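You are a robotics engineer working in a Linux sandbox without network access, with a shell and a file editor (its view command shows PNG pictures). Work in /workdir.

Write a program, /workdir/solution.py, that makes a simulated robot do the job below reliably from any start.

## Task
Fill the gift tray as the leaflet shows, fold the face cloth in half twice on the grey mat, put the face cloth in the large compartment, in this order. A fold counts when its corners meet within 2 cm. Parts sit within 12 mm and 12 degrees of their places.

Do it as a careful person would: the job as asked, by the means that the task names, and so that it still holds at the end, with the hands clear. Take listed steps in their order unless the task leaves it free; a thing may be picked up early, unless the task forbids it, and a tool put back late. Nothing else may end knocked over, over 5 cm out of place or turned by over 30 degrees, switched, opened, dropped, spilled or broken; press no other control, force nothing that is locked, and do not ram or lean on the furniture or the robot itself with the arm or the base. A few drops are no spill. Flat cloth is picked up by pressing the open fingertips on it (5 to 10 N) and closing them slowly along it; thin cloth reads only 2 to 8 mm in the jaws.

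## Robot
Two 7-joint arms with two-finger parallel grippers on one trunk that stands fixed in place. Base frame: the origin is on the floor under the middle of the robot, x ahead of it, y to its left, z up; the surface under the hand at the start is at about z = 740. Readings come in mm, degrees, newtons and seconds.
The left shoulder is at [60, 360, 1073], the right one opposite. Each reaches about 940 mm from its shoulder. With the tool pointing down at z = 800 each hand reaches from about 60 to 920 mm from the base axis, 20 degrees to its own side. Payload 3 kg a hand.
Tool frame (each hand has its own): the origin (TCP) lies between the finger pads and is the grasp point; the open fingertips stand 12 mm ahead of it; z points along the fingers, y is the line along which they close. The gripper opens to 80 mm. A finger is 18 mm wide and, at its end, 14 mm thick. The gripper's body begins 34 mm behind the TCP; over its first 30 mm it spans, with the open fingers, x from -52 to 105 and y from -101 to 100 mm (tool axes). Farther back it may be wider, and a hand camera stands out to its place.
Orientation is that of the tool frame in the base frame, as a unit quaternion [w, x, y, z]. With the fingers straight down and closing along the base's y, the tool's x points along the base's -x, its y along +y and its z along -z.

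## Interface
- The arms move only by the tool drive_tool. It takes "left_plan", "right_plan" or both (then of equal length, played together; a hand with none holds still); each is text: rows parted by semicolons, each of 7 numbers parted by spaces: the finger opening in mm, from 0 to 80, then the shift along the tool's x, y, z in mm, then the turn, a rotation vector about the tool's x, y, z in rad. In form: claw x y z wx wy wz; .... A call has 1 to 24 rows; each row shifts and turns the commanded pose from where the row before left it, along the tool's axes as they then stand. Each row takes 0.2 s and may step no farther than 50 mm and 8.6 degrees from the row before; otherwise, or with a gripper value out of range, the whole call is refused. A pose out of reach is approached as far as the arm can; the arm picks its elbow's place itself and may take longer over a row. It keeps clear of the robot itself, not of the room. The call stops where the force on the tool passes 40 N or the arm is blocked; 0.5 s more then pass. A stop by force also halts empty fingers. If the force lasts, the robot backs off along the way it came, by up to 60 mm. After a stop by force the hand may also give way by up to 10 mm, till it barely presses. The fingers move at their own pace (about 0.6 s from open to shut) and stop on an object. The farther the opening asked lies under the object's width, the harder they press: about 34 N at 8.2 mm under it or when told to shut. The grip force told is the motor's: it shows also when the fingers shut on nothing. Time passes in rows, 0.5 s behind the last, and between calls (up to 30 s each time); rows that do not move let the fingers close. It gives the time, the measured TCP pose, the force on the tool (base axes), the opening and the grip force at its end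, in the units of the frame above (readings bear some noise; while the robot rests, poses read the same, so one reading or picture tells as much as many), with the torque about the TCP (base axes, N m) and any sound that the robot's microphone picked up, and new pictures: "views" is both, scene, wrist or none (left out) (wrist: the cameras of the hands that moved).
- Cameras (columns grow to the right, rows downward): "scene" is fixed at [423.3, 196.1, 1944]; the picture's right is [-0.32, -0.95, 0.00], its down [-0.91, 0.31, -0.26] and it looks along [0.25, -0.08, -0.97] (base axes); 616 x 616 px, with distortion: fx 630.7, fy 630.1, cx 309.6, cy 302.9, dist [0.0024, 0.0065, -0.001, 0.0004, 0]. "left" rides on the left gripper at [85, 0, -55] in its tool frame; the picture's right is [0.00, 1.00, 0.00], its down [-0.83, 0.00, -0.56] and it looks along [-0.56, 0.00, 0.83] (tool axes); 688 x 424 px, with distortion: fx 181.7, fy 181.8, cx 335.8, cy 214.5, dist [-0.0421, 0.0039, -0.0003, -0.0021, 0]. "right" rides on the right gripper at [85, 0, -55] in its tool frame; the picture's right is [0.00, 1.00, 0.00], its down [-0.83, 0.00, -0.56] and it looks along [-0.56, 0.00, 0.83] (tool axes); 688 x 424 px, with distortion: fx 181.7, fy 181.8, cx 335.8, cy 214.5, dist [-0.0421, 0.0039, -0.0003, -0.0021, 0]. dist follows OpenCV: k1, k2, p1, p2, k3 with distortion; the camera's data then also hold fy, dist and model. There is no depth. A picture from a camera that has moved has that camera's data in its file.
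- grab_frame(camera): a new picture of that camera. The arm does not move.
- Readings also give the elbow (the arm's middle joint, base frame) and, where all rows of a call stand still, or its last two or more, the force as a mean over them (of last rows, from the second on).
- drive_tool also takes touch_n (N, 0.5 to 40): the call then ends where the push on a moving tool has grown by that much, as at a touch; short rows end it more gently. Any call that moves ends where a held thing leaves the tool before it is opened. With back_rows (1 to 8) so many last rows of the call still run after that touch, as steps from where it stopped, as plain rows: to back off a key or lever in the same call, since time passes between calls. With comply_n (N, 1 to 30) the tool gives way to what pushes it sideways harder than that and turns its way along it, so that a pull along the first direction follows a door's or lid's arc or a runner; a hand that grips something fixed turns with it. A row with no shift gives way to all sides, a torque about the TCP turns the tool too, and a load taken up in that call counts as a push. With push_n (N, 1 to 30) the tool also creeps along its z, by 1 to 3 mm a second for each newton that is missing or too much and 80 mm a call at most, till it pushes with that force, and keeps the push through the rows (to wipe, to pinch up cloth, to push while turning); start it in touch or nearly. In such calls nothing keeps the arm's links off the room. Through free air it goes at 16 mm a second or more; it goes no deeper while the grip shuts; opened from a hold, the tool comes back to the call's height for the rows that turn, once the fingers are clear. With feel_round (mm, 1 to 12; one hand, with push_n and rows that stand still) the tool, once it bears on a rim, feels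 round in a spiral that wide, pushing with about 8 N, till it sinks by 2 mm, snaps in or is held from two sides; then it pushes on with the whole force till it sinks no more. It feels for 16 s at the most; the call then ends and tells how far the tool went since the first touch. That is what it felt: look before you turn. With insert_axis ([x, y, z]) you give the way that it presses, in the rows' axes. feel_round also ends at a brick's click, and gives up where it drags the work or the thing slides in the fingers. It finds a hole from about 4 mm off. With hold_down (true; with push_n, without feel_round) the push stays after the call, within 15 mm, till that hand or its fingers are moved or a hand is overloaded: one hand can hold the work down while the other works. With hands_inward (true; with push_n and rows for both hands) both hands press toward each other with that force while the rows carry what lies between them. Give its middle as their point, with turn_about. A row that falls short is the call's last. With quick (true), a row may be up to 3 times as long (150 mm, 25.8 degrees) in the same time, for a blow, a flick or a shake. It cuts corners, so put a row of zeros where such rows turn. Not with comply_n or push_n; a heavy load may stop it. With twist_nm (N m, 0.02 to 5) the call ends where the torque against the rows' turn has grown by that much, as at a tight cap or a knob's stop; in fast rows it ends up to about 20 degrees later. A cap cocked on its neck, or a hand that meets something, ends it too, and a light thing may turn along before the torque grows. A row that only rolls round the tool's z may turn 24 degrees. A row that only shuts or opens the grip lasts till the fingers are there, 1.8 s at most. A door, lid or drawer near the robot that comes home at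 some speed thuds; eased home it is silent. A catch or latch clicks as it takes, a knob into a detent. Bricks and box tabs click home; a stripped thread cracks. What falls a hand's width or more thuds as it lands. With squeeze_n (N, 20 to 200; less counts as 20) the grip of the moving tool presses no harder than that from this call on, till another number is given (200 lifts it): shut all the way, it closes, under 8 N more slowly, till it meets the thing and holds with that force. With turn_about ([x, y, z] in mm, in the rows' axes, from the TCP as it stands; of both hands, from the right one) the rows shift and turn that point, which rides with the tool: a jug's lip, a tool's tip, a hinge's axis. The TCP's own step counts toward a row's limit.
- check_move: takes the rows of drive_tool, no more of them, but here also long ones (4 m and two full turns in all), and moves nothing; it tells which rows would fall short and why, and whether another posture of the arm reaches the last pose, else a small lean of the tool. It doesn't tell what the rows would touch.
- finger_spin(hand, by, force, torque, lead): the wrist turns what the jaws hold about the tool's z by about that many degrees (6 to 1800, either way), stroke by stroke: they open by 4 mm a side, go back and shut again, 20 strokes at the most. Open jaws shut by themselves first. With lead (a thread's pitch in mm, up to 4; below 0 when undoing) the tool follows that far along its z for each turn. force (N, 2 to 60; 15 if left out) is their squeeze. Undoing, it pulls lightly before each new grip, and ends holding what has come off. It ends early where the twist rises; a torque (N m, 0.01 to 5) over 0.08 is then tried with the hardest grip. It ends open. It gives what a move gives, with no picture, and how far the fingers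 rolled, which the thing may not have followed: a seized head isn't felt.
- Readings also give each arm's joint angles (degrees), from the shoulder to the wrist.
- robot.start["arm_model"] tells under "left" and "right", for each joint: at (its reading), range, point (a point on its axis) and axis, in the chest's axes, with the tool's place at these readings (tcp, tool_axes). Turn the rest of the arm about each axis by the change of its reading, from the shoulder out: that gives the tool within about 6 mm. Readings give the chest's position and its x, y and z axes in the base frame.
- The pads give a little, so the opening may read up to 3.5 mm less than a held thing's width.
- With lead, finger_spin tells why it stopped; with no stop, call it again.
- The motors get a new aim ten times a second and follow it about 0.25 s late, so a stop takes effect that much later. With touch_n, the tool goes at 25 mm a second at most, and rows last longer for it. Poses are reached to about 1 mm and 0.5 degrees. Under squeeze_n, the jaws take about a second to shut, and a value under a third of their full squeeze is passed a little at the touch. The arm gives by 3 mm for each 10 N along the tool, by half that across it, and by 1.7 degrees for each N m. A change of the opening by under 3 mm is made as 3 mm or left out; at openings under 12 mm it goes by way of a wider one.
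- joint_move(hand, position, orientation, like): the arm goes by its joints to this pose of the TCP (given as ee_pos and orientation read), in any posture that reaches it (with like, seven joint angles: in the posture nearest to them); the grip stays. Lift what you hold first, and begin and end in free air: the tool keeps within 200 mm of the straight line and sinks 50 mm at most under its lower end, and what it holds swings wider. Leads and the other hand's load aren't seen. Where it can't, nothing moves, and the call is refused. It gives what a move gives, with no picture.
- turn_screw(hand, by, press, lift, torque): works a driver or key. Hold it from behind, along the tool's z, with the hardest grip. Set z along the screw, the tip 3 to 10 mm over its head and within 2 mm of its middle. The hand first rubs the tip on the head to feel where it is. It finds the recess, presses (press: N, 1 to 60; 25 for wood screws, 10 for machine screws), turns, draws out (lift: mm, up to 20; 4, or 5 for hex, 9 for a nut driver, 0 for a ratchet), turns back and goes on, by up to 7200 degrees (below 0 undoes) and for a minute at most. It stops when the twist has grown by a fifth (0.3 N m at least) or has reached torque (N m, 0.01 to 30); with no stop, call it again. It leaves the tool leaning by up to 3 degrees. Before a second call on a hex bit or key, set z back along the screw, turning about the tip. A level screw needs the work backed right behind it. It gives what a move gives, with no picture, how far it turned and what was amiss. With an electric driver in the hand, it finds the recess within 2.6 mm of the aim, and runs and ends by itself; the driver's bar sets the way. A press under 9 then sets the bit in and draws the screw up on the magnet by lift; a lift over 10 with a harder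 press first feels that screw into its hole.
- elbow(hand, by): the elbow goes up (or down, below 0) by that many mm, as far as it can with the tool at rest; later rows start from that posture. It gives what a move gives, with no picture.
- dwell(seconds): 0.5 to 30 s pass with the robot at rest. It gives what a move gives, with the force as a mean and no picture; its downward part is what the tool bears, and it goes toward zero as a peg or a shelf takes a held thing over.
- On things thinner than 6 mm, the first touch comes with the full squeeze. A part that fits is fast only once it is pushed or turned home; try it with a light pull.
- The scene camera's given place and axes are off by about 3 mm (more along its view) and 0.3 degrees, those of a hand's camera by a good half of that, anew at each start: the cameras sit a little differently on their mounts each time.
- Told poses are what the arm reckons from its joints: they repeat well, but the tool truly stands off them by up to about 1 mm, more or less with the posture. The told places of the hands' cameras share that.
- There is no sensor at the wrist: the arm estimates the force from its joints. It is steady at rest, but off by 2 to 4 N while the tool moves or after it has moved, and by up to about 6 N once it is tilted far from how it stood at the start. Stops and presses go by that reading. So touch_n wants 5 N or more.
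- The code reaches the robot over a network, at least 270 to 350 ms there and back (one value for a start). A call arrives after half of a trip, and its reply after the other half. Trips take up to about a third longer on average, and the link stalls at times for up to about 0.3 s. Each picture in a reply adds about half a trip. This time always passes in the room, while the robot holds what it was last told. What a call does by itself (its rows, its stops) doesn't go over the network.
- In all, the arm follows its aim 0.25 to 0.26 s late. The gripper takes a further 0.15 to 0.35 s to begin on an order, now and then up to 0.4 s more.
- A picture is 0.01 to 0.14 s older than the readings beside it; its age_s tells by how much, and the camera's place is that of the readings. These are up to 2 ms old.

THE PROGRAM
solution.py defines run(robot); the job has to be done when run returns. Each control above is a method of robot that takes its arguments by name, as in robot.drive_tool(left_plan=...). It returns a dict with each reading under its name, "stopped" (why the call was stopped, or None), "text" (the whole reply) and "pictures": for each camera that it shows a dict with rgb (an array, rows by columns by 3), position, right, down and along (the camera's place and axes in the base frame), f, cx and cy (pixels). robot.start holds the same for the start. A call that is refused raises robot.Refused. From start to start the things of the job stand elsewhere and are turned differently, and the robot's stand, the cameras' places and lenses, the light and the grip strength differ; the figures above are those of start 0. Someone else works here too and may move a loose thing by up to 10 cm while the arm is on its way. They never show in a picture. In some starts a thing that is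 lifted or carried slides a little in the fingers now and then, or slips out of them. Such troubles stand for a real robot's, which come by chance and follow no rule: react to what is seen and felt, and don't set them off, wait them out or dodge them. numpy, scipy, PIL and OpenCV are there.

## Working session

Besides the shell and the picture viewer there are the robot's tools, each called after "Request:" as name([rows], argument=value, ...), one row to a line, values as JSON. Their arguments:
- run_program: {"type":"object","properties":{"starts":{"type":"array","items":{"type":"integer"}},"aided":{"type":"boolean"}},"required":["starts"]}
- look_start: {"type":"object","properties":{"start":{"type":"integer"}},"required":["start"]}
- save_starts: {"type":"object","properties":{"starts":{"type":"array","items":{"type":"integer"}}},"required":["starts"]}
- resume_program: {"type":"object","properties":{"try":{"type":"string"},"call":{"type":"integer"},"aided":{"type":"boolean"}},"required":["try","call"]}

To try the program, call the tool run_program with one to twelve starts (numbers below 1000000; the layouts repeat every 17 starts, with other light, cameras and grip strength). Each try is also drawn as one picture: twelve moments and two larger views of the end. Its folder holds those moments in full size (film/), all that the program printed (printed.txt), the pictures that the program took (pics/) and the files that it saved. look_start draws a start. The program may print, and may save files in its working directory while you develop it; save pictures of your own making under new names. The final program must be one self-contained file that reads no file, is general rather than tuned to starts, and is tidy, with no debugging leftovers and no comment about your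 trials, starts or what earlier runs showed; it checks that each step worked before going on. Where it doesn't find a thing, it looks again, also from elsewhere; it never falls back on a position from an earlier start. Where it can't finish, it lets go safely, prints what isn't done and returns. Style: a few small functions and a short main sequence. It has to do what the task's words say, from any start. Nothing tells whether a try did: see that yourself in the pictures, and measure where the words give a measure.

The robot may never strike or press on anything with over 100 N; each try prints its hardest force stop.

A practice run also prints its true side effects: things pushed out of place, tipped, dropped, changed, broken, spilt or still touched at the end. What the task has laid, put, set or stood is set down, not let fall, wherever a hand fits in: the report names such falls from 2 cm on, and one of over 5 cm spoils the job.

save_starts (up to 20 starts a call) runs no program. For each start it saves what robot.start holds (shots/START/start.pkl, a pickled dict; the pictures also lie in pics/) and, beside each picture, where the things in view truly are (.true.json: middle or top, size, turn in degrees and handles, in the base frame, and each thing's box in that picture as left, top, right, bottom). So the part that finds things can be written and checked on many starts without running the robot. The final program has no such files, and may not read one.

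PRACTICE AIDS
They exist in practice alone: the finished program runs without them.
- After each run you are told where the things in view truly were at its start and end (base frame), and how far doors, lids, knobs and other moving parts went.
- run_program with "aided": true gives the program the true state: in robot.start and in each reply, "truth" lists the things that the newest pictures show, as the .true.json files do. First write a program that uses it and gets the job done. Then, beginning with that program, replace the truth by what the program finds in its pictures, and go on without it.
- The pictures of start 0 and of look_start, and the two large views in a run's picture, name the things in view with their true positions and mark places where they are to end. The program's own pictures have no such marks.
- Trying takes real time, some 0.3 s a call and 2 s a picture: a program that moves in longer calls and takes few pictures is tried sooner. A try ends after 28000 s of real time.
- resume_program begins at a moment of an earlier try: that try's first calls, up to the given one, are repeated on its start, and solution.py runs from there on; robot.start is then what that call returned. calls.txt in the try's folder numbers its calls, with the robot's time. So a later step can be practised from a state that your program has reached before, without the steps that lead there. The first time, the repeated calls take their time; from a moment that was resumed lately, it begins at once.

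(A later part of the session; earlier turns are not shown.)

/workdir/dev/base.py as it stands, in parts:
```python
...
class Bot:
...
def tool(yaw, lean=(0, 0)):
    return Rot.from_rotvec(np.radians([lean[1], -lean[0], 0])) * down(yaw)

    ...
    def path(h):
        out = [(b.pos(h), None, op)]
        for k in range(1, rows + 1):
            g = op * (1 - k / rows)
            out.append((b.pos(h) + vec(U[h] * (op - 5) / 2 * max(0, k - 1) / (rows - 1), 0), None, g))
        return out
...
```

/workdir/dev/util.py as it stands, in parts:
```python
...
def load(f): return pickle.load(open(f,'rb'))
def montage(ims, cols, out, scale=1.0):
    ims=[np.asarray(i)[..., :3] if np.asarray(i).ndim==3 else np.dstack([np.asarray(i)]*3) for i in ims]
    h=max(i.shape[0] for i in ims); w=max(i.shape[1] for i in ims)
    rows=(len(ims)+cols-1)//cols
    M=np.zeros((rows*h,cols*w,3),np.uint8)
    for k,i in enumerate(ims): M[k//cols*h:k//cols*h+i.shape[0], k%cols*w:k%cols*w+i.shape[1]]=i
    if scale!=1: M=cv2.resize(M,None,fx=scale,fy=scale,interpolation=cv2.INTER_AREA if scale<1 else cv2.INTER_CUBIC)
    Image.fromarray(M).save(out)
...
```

View /tmp/a.png

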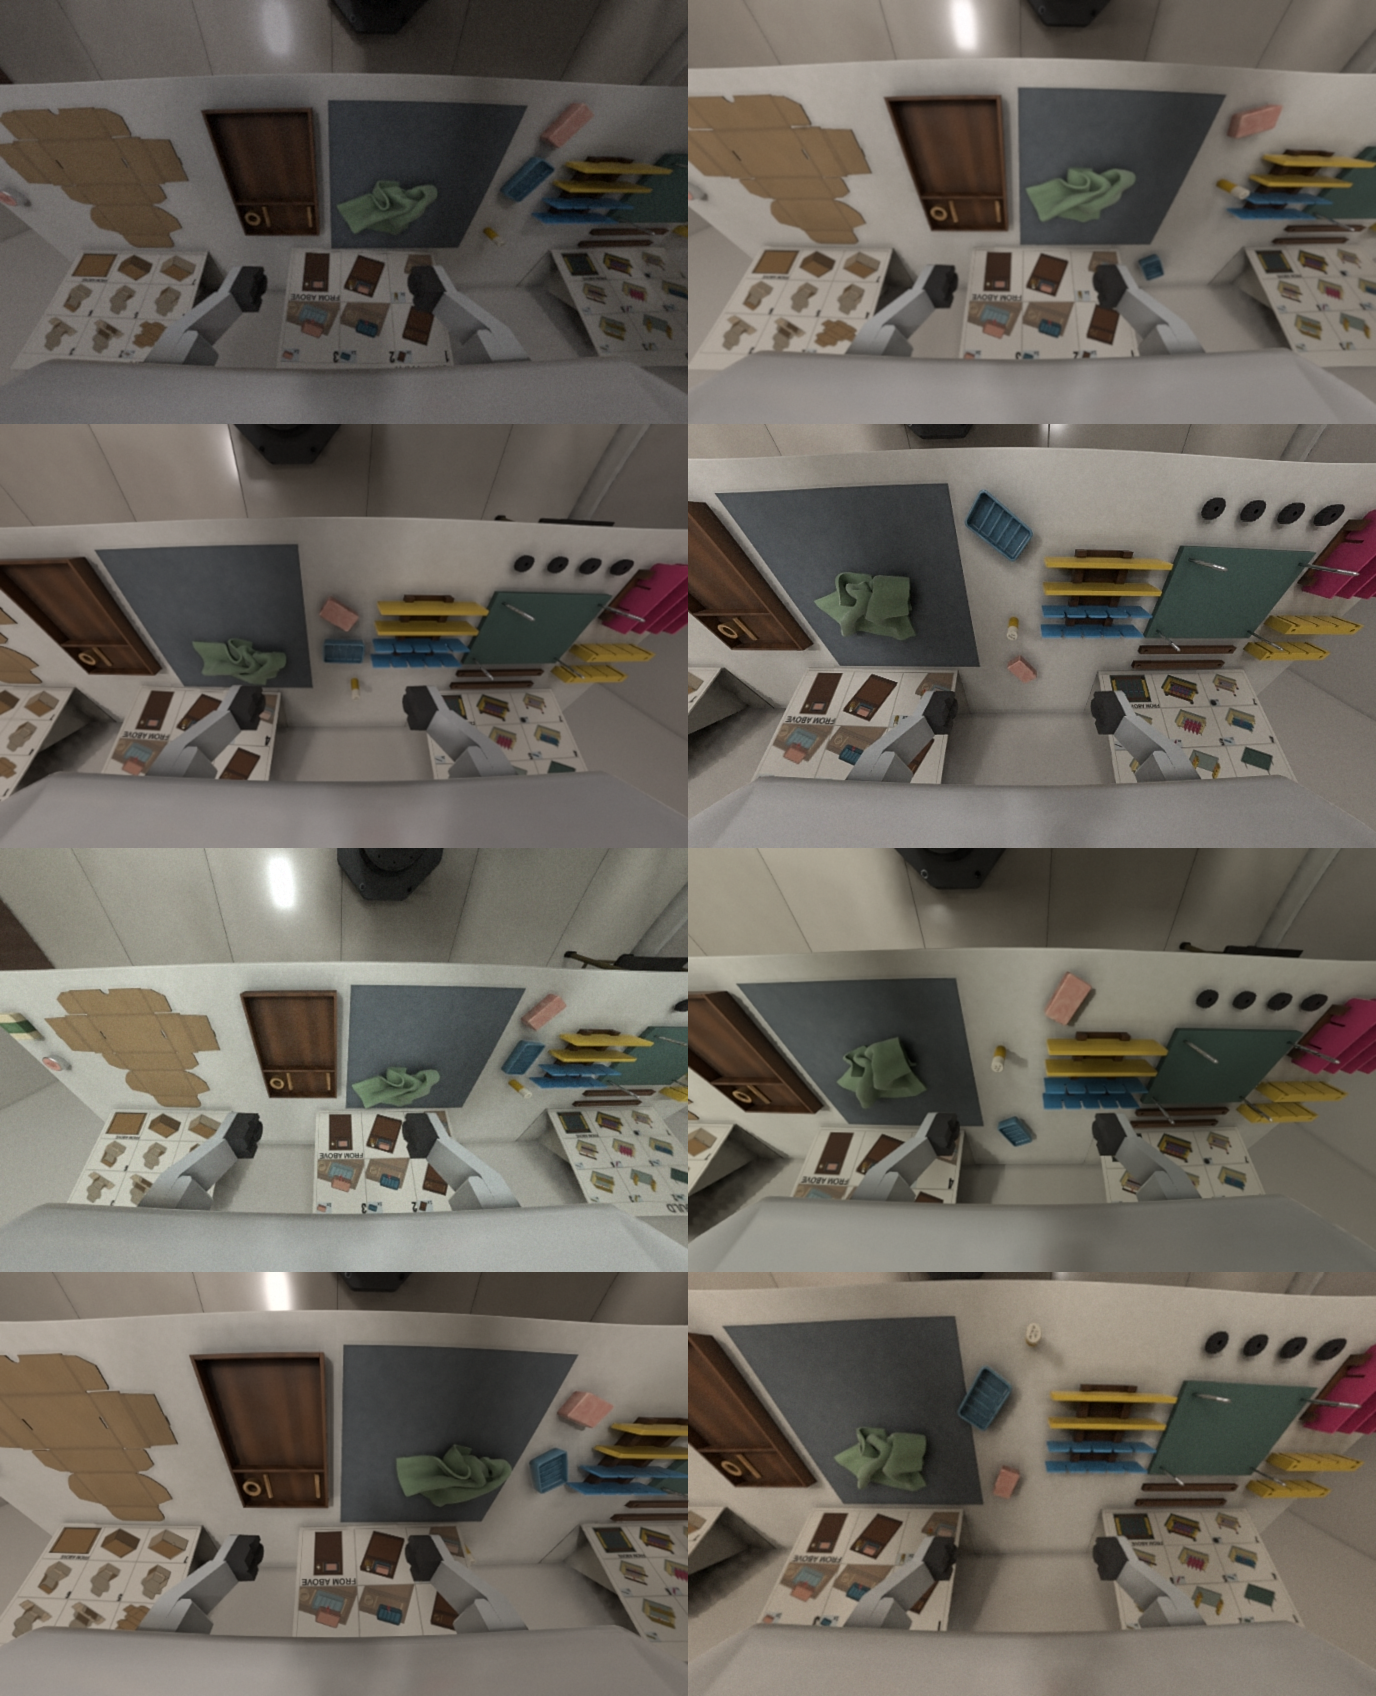

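```bash
cd /workdir && python3 - <<'E'
import pickle
S=pickle.load(open('shots/0/start.pkl','rb'))
print({k:v for k,v in S['pictures']['right'].items() if k!='rgb'})
for h in ('left','right'):
    m=S['arm_model'][h]
    print(h, m if not isinstance(m,dict) else {k:(v if k!='joints' else [(j['at'],j['range']) for j in v]) for k,v in m.items()})
import scipy,cv2,numpy; print(scipy.__version__,cv2.__version__,numpy.__version__)
E
mkdir -p src && cat > src/a_core.py <<'E'
"""Fill the gift tray, fold the face cloth twice on the mat and lay it in the tray.

Lengths are in mm and angles in degrees, all in the robot's base frame.
"""
from collections import namedtuple
from itertools import product

import cv2
import numpy as np
from scipy.optimize import least_squares
from scipy.spatial import cKDTree
from scipy.spatial.transform import Rotation as Rot

SIDE = {"left": 1, "right": -1}
TABLE, MAT_TOP, TRAVEL = 740.0, 742.0, 850.0
UP = np.array([0.0, 0.0, 1.0])
CLEAR_ROWS = 250  # the fingers show below this row of a wrist picture

# Hue from, hue to, saturation from, to, and brightness from, to, against the white table.
COLOURS = {
    "blue": (185, 228, 0.28, 1.0, 0.06, 9.0),
    "pink": (-25, 17, 0.13, 0.50, 0.30, 9.0),
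    "yellow": (36, 60, 0.48, 1.0, 0.15, 9.0),
    "green": (66, 168, 0.07, 1.0, 0.08, 9.0),
    "grey": (175, 265, 0.05, 0.30, 0.12, 0.75),
    "brown": (-20, 45, 0.14, 1.0, 0.0, 0.72),
}

Pose = namedtuple("Pose", "pos rot")


class Failed(Exception):
    """A step that could not be done."""


# ---------------------------------------------------------------- geometry

def vec(*parts):
    return np.hstack(parts).astype(float)


def norm(v):
    return np.linalg.norm(v, axis=-1)


def unit(v):
    return v / max(norm(v), 1e-9)


def turn(axis, degrees):
    return Rot.from_euler(axis, degrees, degrees=True)


def heading(v):
    return np.degrees(np.arctan2(v[1], v[0]))


def towards(yaw):
    return vec(np.cos(np.radians(yaw)), np.sin(np.radians(yaw)))


def wrap(angle, period=360):
    return (angle + period / 2) % period - period / 2


def down(yaw=0.0, lean=(0, 0)):
    """Fingers down, turned by yaw, their tips then swung along the vector lean."""
    return Rot.from_rotvec([lean[1], -lean[0], 0], degrees=True) * turn("z", yaw) * turn("y", 180)


def shoulder(hand):
    return vec(60, 360 * SIDE[hand], 1073)


def spare_reach(hand, pos, rot):
    """How much farther the arm could stretch from this pose of its tool."""
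    x, y, z = rot.inv().apply(shoulder(hand) - pos).T
    return 719 - np.hypot(z + 210, np.hypot(x, y) - 88)


# ---------------------------------------------------------------- robot

class View:
    """A wrist picture, undistorted and white-balanced."""

    def __init__(self, pic, white):
        lens = np.array([[pic["f"], 0, pic["cx"]], [0, pic.get("fy", pic["f"]), pic["cy"]], [0, 0, 1]])
        rgb = cv2.undistort(pic["rgb"], lens, vec(pic.get("dist", np.zeros(5))))[:CLEAR_ROWS]
        self.rgb = cv2.GaussianBlur(np.float32(rgb / white), (0, 0), 0.9)
        self.hsv = cv2.cvtColor(self.rgb, cv2.COLOR_RGB2HSV)
        self.eye = vec(pic["position"])
        self.matrix = lens @ np.array([pic["right"], pic["down"], pic["along"]])

    def pixels(self, points):
        q = (points - self.eye) @ self.matrix.T
        return q[..., :2] / np.maximum(q[..., 2:], 1)

    def ground(self, pixels, z):
        rays = np.c_[pixels, np.ones(len(pixels))] @ np.linalg.inv(self.matrix).T
        return self.eye + rays * (z - self.eye[2]) / np.minimum(rays[:, 2:], -1e-3)

    def inside(self, pixels):
        return np.all((pixels > 1) & (pixels < vec(self.hsv.shape[1::-1]) - 2), axis=-1)

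    def mask(self, colour):
        h0, h1, s0, s1, v0, v1 = COLOURS[colour]
        h, s, v = cv2.split(self.hsv)
        hit = ((h - h0) % 360 < h1 - h0) & (s > s0) & (s <= s1) & (v > v0) & (v < v1)
        return cv2.medianBlur(np.uint8(hit), 3)

    def sample(self, image, points):
        """The image's values where these points show, NaN where they are out of sight."""
        pixels = self.pixels(points)
        seen = self.inside(pixels)
        u, v = np.moveaxis(np.where(seen[..., None], pixels, 0).round().astype(int), -1, 0)
        return np.where(seen, image[v, u], np.nan)


class Bot:
    """The robot, moved by way points in the base frame."""

    def __init__(self, robot):
        self.robot, self.state = robot, robot.start
        self.grip = {hand: 80.0 for hand in SIDE}
        self.white = {}

    def pos(self, hand):
        return vec(self.state[hand + "_ee_pos"])

    def rot(self, hand):
        return Rot.from_quat(np.roll(self.state[hand + "_orientation"], -1))

    def width(self, hand):
        return self.state[hand + "_grip_width"]

    def force(self, hand):
        return vec(self.state[hand + "_contact_force"])

    def look(self, hand):
        pic = self.robot.grab_frame(camera=hand)["pictures"][hand]
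        if hand not in self.white:
            band = cv2.blur(pic["rgb"], (5, 5))[100:CLEAR_ROWS].reshape(-1, 3)
            self.white[hand] = np.mean(band[band.min(1) >= np.percentile(band.min(1), 70)], axis=0)
        return View(pic, self.white[hand])

    def go(self, paths, step=45.0, still=0, **options):
        """Run hand -> [(pos, rot, opening), ...]; None keeps a value. Returns why it stopped."""
        now = {hand: (self.pos(hand), self.rot(hand), self.grip[hand]) for hand in paths}
        rows = {hand: [] for hand in paths}
        for points in zip(*paths.values()):
            goal = {hand: [old if new is None else new for old, new in zip(now[hand], (*point, None, None))]
                    for hand, point in zip(paths, points)}
            count = max(max(norm(goal[h][0] - now[h][0]) / step,
                            norm(angles(h, goal[h][1]) - angles(h, now[h][1])) / 7) for h in paths)
            for hand in paths:
                rows[hand] += rows_between(hand, now[hand], goal[hand], max(1, int(np.ceil(count))))
            now = goal
        for hand in paths:
            self.grip[hand] = now[hand][2]
            rows[hand] += [f"{self.grip[hand]:.1f} 0 0 0 0 0 0"] * still
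        for first in range(0, len(rows[hand]), 24):
            plans = {hand + "_plan": ";".join(rows[hand][first:first + 24]) for hand in paths}
            self.state = self.robot.drive_tool(**plans, **options)
            if self.state["stopped"]:
                break
        return self.state["stopped"]

    def move(self, hand, pos=None, rot=None, opening=None, **options):
        return self.go({hand: [(pos, rot, opening)]}, **options)

    def travel(self, goals, height=TRAVEL):
        """Take each hand to its (pos, rot, opening), going up first and over what is on the table."""
        def over(pos):
            return vec(pos[:2], max(pos[2], height))
        return self.go({hand: [(over(self.pos(hand)),), (over(pos), *rest), (pos,)]
                        for hand, (pos, *rest) in goals.items()})


def angles(hand, rot):
    """The yaw and lean of down() for this orientation, the yaw within the wrist's range."""
    tips = rot.apply(UP)
    lean = unit(tips[:2]) * np.degrees(np.arccos(np.clip(-tips[2], -1, 1)))
    yaw = heading((down() * down(0, lean).inv() * rot).apply([-1, 0, 0]))
    return vec(wrap(yaw + 45 * SIDE[hand]) - 45 * SIDE[hand], lean)


def rows_between(hand, start, end, count):
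    a, b = angles(hand, start[1]), angles(hand, end[1])
    rots = [down(x[0], x[1:]) for x in np.linspace(a, b, count + 1)]
    openings = np.linspace(start[2], end[2], count + 1)[1:]
    shift = (end[0] - start[0]) / count
    return [" ".join(f"{x:.5f}" for x in vec(opening, r0.inv().apply(shift), (r0.inv() * r1).as_rotvec()))
            for opening, r0, r1 in zip(openings, rots, rots[1:])]


def parked(hand):
    return vec(520, 330 * SIDE[hand], 1020), down(), 80


E
cat > src/b_find.py <<'E'
# ---------------------------------------------------------------- finding rigid things

def prism(length, width, radius, heights):
    """Points on the edges of a box with rounded upright corners."""
    arcs = [(np.sign(d) * (vec(length, width) / 2 - radius) + radius * d)
            for d in map(towards, np.arange(11.25, 360, 22.5))]
    return np.array([vec(p, z) for p in arcs for z in heights])


# hull: the coloured body; cap: a white piece that may hide some of it; seat: its place in the tray.
Thing = namedtuple("Thing", "name colour size hull cap seat", defaults=(None, None))
MAT = Thing("grey mat", "grey", vec(370, 380, 2), prism(370, 380, 0, [1]))
TRAY = Thing("gift tray", "brown", vec(288, 194, 28), prism(288, 194, 0, [-14, 14]))
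DISH = Thing("soap dish", "blue", vec(96, 58, 24), prism(96, 58, 7, [-12, 12]), seat=vec(94, 20.5, 4))
SOAP = Thing("gift soap", "pink", vec(72, 42, 24),
             np.r_[prism(72, 42, 4, [-9, 9]), prism(67, 37, 2, [-12, 12])], seat=vec(94, 20.5, 10))
BALM = Thing("lip balm", "yellow", vec(21, 21, 60), prism(20, 20, 10, [-30, 8]),
             cap=prism(21, 21, 10.5, [8, 30]), seat=vec(94, -65.5, 22))


def outside(points, corners):
    """Distance of points from the convex hull of corners, below zero within it."""
    hull = corners[cv2.convexHull(np.float32(corners), returnPoints=False)[:, 0]]
    edges = np.roll(hull, -1, axis=0) - hull
    hull, edges = hull[norm(edges) > 1e-3], edges[norm(edges) > 1e-3]
    normals = edges[:, ::-1] * [1, -1] / norm(edges)[:, None]
    return np.max(points @ normals.T - np.sum(hull * normals, axis=1), axis=1)


def off_silhouette(view, thing, pose, pixels):
    """Distance of pixels from the coloured silhouette that the thing has in this pose."""
    gap = outside(pixels, view.pixels(pose.pos + pose.rot.apply(thing.hull)))
    if thing.cap is not None and pose.rot.inv().apply(view.eye - pose.pos)[2] > thing.cap[:, 2].min():
        gap = np.maximum(gap, -outside(pixels, view.pixels(pose.pos + pose.rot.apply(thing.cap))))
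    return gap


Blob = namedtuple("Blob", "view middle outline filled")


def blobs(view, thing):
    """Patches of the thing's colour that have about its size and lie within reach."""
    found = []
    for contour in cv2.findContours(view.mask(thing.colour), cv2.RETR_EXTERNAL, cv2.CHAIN_APPROX_NONE)[0]:
        outline, z = contour[:, 0].astype(float), TABLE + thing.size.min() / 2
        middle, sides, _ = cv2.minAreaRect(np.float32(view.ground(outline, z)[:, :2]))
        outline = outline[view.inside(outline)]
        fits = min(sides) > 0.35 * min(thing.size[:2]) and max(sides) < 1.3 * norm(thing.size) + 20
        if fits and len(outline) > 12 and 380 < middle[0] < 1000 and abs(middle[1]) < 650:
            filled = cv2.drawContours(np.zeros(view.hsv.shape[:2], np.uint8), [contour], 0, 1, -1)
            found.append(Blob(view, vec(middle, z), outline[::1 + len(outline) // 90], filled))
    return found


def fit(group, thing, guess, free):
    """The pose near guess that explains the blobs' outlines; free picks from x y z and turns."""
    def pose_of(values):
        change = np.zeros(6)
        change[free] = values[:-1]
        return Pose(guess.pos + change[:3], Rot.from_rotvec(change[3:], degrees=True) * guess.rot)

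    def errors(values):
        pose, blur = pose_of(values), values[-1]
        gaps = [off_silhouette(b.view, thing, pose, b.outline) + 0.5 - blur for b in group]
        return vec(*gaps, 2 * blur, 0.01 * values)

    start = np.zeros(len(free) + 1)
    rough = least_squares(errors, start, loss="soft_l1", x_scale=10, ftol=1e-3, max_nfev=20).x
    return pose_of(least_squares(errors, rough, loss="cauchy", ftol=1e-3, max_nfev=10).x)


def overlap(group, thing, pose):
    """How well the blobs and the silhouettes cover each other, from 0 to 1."""
    shares = []
    for blob in group:
        corners = np.r_[blob.outline, blob.view.pixels(pose.pos + pose.rot.apply(thing.hull))]
        axes = np.linspace(corners.min(0) - 1, corners.max(0) + 1, 40).round().T
        pixels = np.stack(np.meshgrid(*axes), -1).reshape(-1, 2)
        pixels = pixels[blob.view.inside(pixels)].astype(int)
        model = off_silhouette(blob.view, thing, pose, pixels) < 0
        seen = blob.filled[pixels[:, 1], pixels[:, 0]] > 0
        shares.append(np.sum(model & seen) / max(np.sum(model | seen), 1))
    return np.mean(shares)


def explain(group, thing, floor):
    """Score and pose of the thing, upright on the floor unless another pose fits clearly better."""
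    def best(guesses, free):
        poses = [fit(group, thing, guess, free) for guess in guesses]
        return max(((overlap(group, thing, p) * (TABLE < p.pos[2] < TABLE + 80), p) for p in poses),
                   key=lambda pair: pair[0])

    middle = np.mean([blob.middle for blob in group], axis=0)
    stand = vec(middle[:2], floor + thing.size[2] / 2)
    score, pose = best([Pose(stand, turn("z", yaw)) for yaw in (0, 60, -60)], [0, 1, 5])
    if thing.seat is not None:
        fallen = [Pose(middle, turn("xz", [90, yaw])) for yaw in range(0, 360, 72)]
        other = best([pose] + (fallen if score < 0.85 else []), list(range(6)))
        if 1 - other[0] < 0.7 * (1 - score) - 0.03:
            return other
    return score, pose


def locate(views, thing, near=None, floor=TABLE):
    """The pose of the thing that best explains the views, or None."""
    seen = [blobs(view, thing) for view in views]
    tried, results = [], []
    for seed in sum(seen, []):
        if near is not None and norm((seed.middle - near)[:2]) > 130:
            continue
        if all(norm(seed.middle - other) > 20 for other in tried):
            tried.append(seed.middle)
            group = [min(found, key=lambda b: norm(b.middle - seed.middle)) for found in seen if found]
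            group = [blob for blob in group if norm(blob.middle - seed.middle) < 70]
            score, pose = explain(group, thing, floor)
            results.append((score - 0.2 * (1 - len(group) / len(views)), pose))
    score, pose = max(results, key=lambda pair: pair[0], default=(0, None))
    return pose if score > 0.6 else None


E
cat > dev/t1.py <<'E'
import sys,time; sys.path.insert(0,'dev')
from util import load, json
exec(open('src/a_core.py').read()+open('src/b_find.py').read())
class R:
    def __init__(s,S): s.start=S
    def grab_frame(s,camera): return s.start
_ex=explain
LOG=[]
def explain(g,t,f):
    r=_ex(g,t,f); LOG.append((round(float(r[0]),2),len(g))); return r
for s in map(int,sys.argv[1:]):
    T={}
    for c in ('scene','left','right'):
        for t in json.load(open(f'shots/{s}/pics/000_{c}.true.json'))['things']:
            T.setdefault(t['name'],t)
    T['lip balm']=T['lip balm stick']
    b=Bot(R(load(f'shots/{s}/start.pkl')))
    V=[b.look(h) for h in SIDE]
    for th in (MAT,TRAY,DISH,SOAP,BALM):
        t0=time.time(); LOG.clear(); p=locate(V,th); t=T.get(th.name)
        if t is None: continue
        c=t.get('centre',t.get('top'))
        print(s,th.name,None if p is None else ((p.pos-c).round(1).tolist(), round(wrap(heading(p.rot.apply([1,0,0]))-t['yaw'],90)), round(float(np.degrees(np.arccos(min(1,p.rot.apply(UP)[2])))))), sorted(LOG)[::-1][:4], '%.1fs'%(time.time()-t0))
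E
python3 dev/t1.py 0 1 2 3 4 5 6 7 8 9 10 11 12 13 14 15 16
```

```text
{'position': array([ 429.3, -137.5, 1035. ]), 'right': array([-6.e-04,  1.e+00, -1.e-04]), 'down': array([8.275e-01, 5.000e-04, 5.615e-01]), 'along': array([ 5.615e-01,  3.000e-04, -8.275e-01]), 'f': 181.7, 'cx': 335.8, 'cy': 214.5, 'fy': 181.8, 'dist': array([-0.0421,  0.0039, -0.0003, -0.0021,  0.    ]), 'model': 'radial', 'age_s': 0.029}
left {'at': [-52.93, -16.85, 0.83, 147.68, 0.32, 49.16, -52.34], 'range': [[-164.0, 164.0], [-99.0, 99.0], [-164.0, 164.0], [6.0, 174.0], [-164.0, 164.0], [-33.0, 179.0], [-209.0, 119.0]], 'point': [[60.0, 360.0, 0.0], [60.0, 360.0, 0.0], [4.8, 286.9, 302.4], [53.3, 349.2, 326.3], [264.1, 621.6, 137.7], [264.1, 621.6, 137.7], [317.9, 691.3, 30.7]], 'axis': [[0.0, 0.0, -1.0], [-0.7979, 0.6027, 0.0], [0.1747, 0.2313, -0.9571], [-0.7895, 0.6137, 0.0042], [-0.4622, -0.5991, 0.6538], [-0.7917, 0.6109, 0.0], [-0.0001, -0.0002, 1.0]], 'slides': [False, False, False, False, False, False, False], 'tcp': [317.9, 691.4, -69.3], 'tool_axes': [[-1.0, -0.0001, -0.0001], [-0.0001, 1.0, 0.0002], [0.0001, 0.0002, -1.0]]}
right {'at': [18.56, -0.16, 7.52, 133.27, 0.07, 46.89, 26.09], 'range': [[-164.0, 164.0], [-99.0, 99.0], [-164.0, 164.0], [6.0, 174.0], [-164.0, 164.0], [-33.0, 179.0], [-209.0, 119.0]], 'point': [[60.0, -360.0, 0.0], [60.0, -360.0, 0.0], [59.2, -360.3, 316.0], [133.3, -324.0, 316.2], [435.7, -176.0, 114.1], [435.7, -176.0, 114.1], [514.8, -137.4, 7.0]], 'axis': [[0.0, 0.0, 1.0], [-0.3183, 0.948, 0.0], [-0.0027, -0.0009, 1.0], [-0.4396, 0.8982, -0.0004], [0.6558, 0.3208, -0.6834], [-0.4389, 0.8986, 0.0006], [-0.0003, 0.0005, -1.0]], 'slides': [False, False, False, False, False, False, False], 'tcp': [514.7, -137.3, -93.0], 'tool_axes': [[-1.0, 0.001, 0.0003], [0.001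, 1.0, 0.0005], [-0.0003, 0.0005, -1.0]]}
1.16.1 4.12.0 2.3.5
0 grey mat ([-9.8, -10.3, -1.0], 0, 0) [(0.72, 1)] 0.1s
0 gift tray ([0.2, 1.2, 0.0], 0, 0) [(1.0, 1), (0.21, 1), (0.12, 1)] 0.1s
0 soap dish None [] 0.0s
0 gift soap ([-4.5, -1.4, 0.0], -4, 0) [(0.98, 1)] 0.0s
0 lip balm ([10.7, 45.9, -21.7], -22, 5) [(0.92, 1)] 0.2s
1 grey mat ([-1.3, 0.6, -1.0], 0, 0) [(1.0, 1), (0.44, 1)] 0.1s
1 gift tray ([0.5, 1.0, 0.0], 0, 0) [(1.0, 1)] 0.1s
1 soap dish ([-1.6, 2.3, 0.0], -5, 0) [(0.77, 2)] 0.4s
1 gift soap ([-1.8, 2.3, 0.0], 0, 0) [(0.92, 2)] 0.1s
1 lip balm ([8.6, 17.0, -21.2], -31, 105) [(0.94, 1)] 0.3s
2 grey mat ([-0.2, -1.9, -1.0], 0, 0) [(0.82, 2), (0.82, 2)] 0.1s
2 gift tray ([1.6, -1.2, 0.0], 0, 0) [(0.99, 2)] 0.1s
2 soap dish ([-59.5, -14.9, 66.7], -39, 113) [(0.94, 1)] 0.2s
2 gift soap ([-0.6, -0.6, 0.0], 1, 0) [(0.94, 2)] 0.1s
2 lip balm ([11.7, 29.2, -21.9], -26, 2) [(0.95, 1)] 0.3s
3 grey mat ([-2.2, -1.9, -1.0], 0, 0) [(0.99, 1), (0.54, 1)] 0.1s
3 gift tray ([-2.1, 1.6, 0.0], 0, 0) [(0.99, 1)] 0.1s
3 soap dish None [] 0.0s
3 gift soap ([-0.5, -2.4, 0.0], 0, 0) [(0.92, 2)] 0.1s
3 lip balm ([8.1, 26.8, -20.9], 7, 1) [(0.87, 1)] 0.3s
4 grey mat ([7.4, 2.8, -1.0], 0, 0) [(0.99, 1), (0.83, 1)] 0.1s
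4 gift tray ([2.6, 1.1, 0.0], 0, 0) [(0.99, 1), (0.95, 1), (0.15, 1)] 0.1s
4 soap dish ([-0.7, -0.1, 0.0], -2, 0) [(0.77, 1)] 0.2s
4 gift soap ([-2.0, -0.4, 0.0], 1, 0) [(0.95, 2)] 0.1s
4 lip balm ([-1.1, 1.0, 0.0], -20, 0) [(0.75, 2)] 0.5s
5 grey mat ([0.3, 0.9, -1.0], 0, 0) [(0.96, 1), (0.95, 1)] 0.1s
5 gift tray ([1.7, 1.4, 0.0], 0, 0) [(0.99, 1), (0.98, 1)] 0.1s
5 soap dish ([1.3, -2.0, 0.0], -1, 0) [(0.83, 1)] 0.2s
5 gift soap ([1.1, -2.4, 0.0], 0, 0) [(0.97, 2)] 0.1s
5 lip balm ([1.2, -1.7, 0.0], -8, 0) [(0.71, 2)] 0.5s
6 grey mat ([5.3, -1.7, -1.0], 0, 0) [(0.87, 2)] 0.1s
6 gift tray ([-1.9, 1.0, 0.0], 0, 0) [(0.97, 2), (0.09, 1)] 0.1s
6 soap dish ([-2.5, -0.4, 0.0], -1, 0) [(0.8, 1)] 0.2s
6 gift soap ([1.6, -0.8, 0.0], -1, 0) [(0.9, 2)] 0.1s
6 lip balm None [] 0.0s
7 grey mat ([6.3, -1.8, -1.0], 0, 0) [(0.9, 2), (0.9, 2)] 0.2s
7 gift tray ([-1.2, 1.7, 0.0], 0, 0) [(0.97, 2), (0.97, 2)] 0.2s
7 soap dish ([-0.4, -0.5, 0.0], 0, 0) [(0.84, 2)] 0.3s
7 gift soap ([-2.2, -0.7, 0.0], 1, 0) [(0.92, 2)] 0.1s
7 lip balm ([-1.9, 0.4, 0.0], 6, 0) [(0.75, 2)] 0.4s
8 grey mat ([1.0, -1.6, -1.0], 0, 0) [(0.98, 2), (0.98, 2)] 0.1s
8 gift tray ([-2.1, -1.9, 0.0], 0, 0) [(0.99, 1), (0.76, 1)] 0.1s
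8 soap dish ([1.8, 1.2, 0.0], 0, 0) [(0.84, 2)] 0.3s
8 gift soap ([-0.6, -0.5, 0.0], -1, 0) [(0.97, 1)] 0.1s
8 lip balm ([-2.3, 0.9, 0.0], -13, 0) [(0.7, 2)] 0.4s
9 grey mat ([-84.6, 5.8, -1.0], 1, 0) [(0.97, 1), (0.89, 1)] 0.1s
9 gift tray ([-1.4, 0.3, 0.0], 0, 0) [(1.0, 1), (0.1, 1)] 0.1s
9 soap dish ([-0.4, 4.1, 0.0], 1, 0) [(0.68, 2), (0.68, 2)] 0.5s
9 gift soap ([-1.5, 4.2, 0.0], 0, 0) [(0.92, 2)] 0.1s
9 lip balm ([1.5, 6.6, 0.0], 2, 0) [(0.78, 1)] 0.3s
10 grey mat ([1.0, 7.1, -1.0], 0, 0) [(0.8, 2), (0.8, 2)] 0.2s
10 gift tray ([0.7, 0.2, 0.0], 0, 0) [(1.0, 1), (0.63, 1)] 0.1s
10 soap dish ([-1.2, -3.1, 0.0], 0, 0) [(0.86, 2)] 0.1s
10 gift soap ([-3.1, -1.4, 0.0], 1, 0) [(0.9, 2)] 0.1s
10 lip balm ([-0.0, -2.4, 0.0], -20, 0) [(0.76, 2)] 0.4s
11 grey mat ([6.5, -7.1, -1.0], 0, 0) [(0.88, 2), (0.88, 2)] 0.1s
11 gift tray ([1.7, 3.7, 0.0], 0, 0) [(0.99, 2), (0.99, 2), (0.29, 1)] 0.2s
11 soap dish None [] 0.0s
11 gift soap ([0.7, -0.8, 0.0], -1, 0) [(0.85, 2)] 0.3s
11 lip balm ([0.4, 0.1, 0.0], 7, 0) [(0.74, 2)] 0.4s
12 grey mat ([-2.6, 0.0, -1.0], 0, 0) [(0.99, 2)] 0.1s
12 gift tray ([-3.4, -0.9, 0.0], 0, 0) [(0.98, 2)] 0.1s
12 soap dish ([-0.4, 2.6, 0.0], -1, 0) [(0.85, 1)] 0.2s
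12 gift soap ([-2.6, 3.4, 0.0], 0, 0) [(0.93, 2)] 0.1s
12 lip balm ([-1.7, 5.7, 0.0], -27, 0) [(0.92, 1)] 0.1s
13 gift tray ([-3.0, -1.5, 0.0], 0, 0) [(0.98, 2)] 0.1s
13 soap dish ([-3.7, -2.6, 0.0], 0, 0) [(0.82, 2)] 0.3s
13 gift soap ([-3.3, -2.6, 0.0], 2, 0) [(0.93, 2)] 0.1s
13 lip balm ([-3.3, -2.3, 0.0], -36, 0) [(0.7, 2)] 0.4s
14 grey mat ([0.9, -0.4, -1.0], 0, 0) [(0.99, 2), (0.99, 2)] 0.1s
14 gift tray ([1.7, 1.0, 0.0], 0, 0) [(0.99, 2)] 0.1s
14 soap dish ([1.8, 2.3, 0.0], 1, 0) [(0.82, 2)] 0.3s
14 gift soap ([-0.1, 1.2, 0.0], 1, 0) [(0.92, 2)] 0.1s
14 lip balm ([1.0, 0.4, 0.0], 25, 0) [(0.67, 2)] 0.5s
15 grey mat ([-3.0, -0.8, -1.0], 0, 0) [(0.85, 1), (0.49, 1)] 0.1s
15 gift tray ([-3.8, -0.8, 0.0], 0, 0) [(1.0, 1)] 0.1s
15 soap dish ([-4.9, -31.6, 0.0], -7, 0) [(0.93, 1)] 0.1s
15 gift soap ([-3.5, 2.3, 0.0], 1, 0) [(0.92, 2)] 0.1s
15 lip balm None [(0.65, 1)] 0.3s
16 grey mat ([-1.6, 1.0, -1.0], 0, 0) [(0.97, 2)] 0.1s
16 gift tray ([-2.4, 1.0, 0.0], 0, 0) [(0.97, 2)] 0.1s
16 soap dish ([-0.2, -0.3, -1.0], -2, 0) [(0.87, 2)] 0.1s
16 gift soap ([-0.6, -1.5, 0.0], -1, 0) [(0.92, 2)] 0.1s
16 lip balm ([-0.2, 1.8, 0.0], 22, 0) [(0.8, 1)] 0.3s
```

```bash
cd /workdir && cat > dev/t2.py <<'E'
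import sys,time; sys.path.insert(0,'dev')
from util import load, json, montage
exec(open('src/a_core.py').read()+open('src/b_find.py').read())
W=vec(147,149,144)
V={k:View(load(f'runs/002_start0/{k}_left.pkl')['pic'],W) for k in 'abcdefg'}
def run(th,keys,c,yaw,mk,d0):
    G=[min(blobs(V[k],th),key=lambda b:norm(b.middle-c)) for k in keys]
    def err(v):
        t=mk(v[4:]); p=Pose(vec(v[:2],c[2]),turn('z',v[2]))
        return vec(*[off_silhouette(b.view,t,p,b.outline)+.5-v[3] for b in G],5*v[3])
    r=least_squares(err,vec(c[:2],yaw,0,d0),loss='soft_l1'); print(th.name,r.x.round(1),np.abs(r.fun).mean())
run(DISH,'bce',vec(870,426,752),-58,lambda d:DISH._replace(hull=np.r_[prism(d[0],d[1],d[2],[12]),prism(d[3],d[4],d[5],[-12])]),[96,58,6,92,54,6])
run(SOAP,'abcde',vec(736,364,752),-3,lambda d:SOAP._replace(hull=np.r_[prism(d[0],d[1],d[2],[-9,9]),prism(d[0]-5,d[1]-5,2,[-12,12])]),[72,42,4])
run(BALM,'ag',vec(582,407,770),0,lambda d:BALM._replace(hull=prism(d[0],d[0],d[0]/2,[-30,d[1]]),cap=prism(21,21,10.5,[d[1],30])),[20,5])
ims=[]
for k in 'abeg':
    im=(np.clip(V[k].rgb*.6,0,1)*255).astype(np.uint8)
    for c,col in (('blue',(0,0,255)),('pink',(255,0,0)),('yellow',(255,255,255)),('green',(0,255,0)),('grey',(0,255,255))):
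        cv2.drawContours(im,cv2.findContours(V[k].mask(c),cv2.RETR_LIST,1)[0],-1,col,1)
    ims.append(im)
montage(ims,2,'/tmp/a.png',1.3)
E
python3 dev/t2.py
```

```text
soap dish [870.  422.3 -57.   -2.2 105.1  58.1   7.8  97.4  52.3  10.7] 0.5999698404474332
gift soap [ 7.341e+02  3.621e+02 -2.600e+00 -4.000e-01  7.580e+01  4.370e+01
  6.000e+00] 1.1269233657144364
lip balm [ 5.811e+02  4.047e+02 -1.500e+00 -3.000e-01  1.980e+01  8.600e+00] 0.3486334382963657
```

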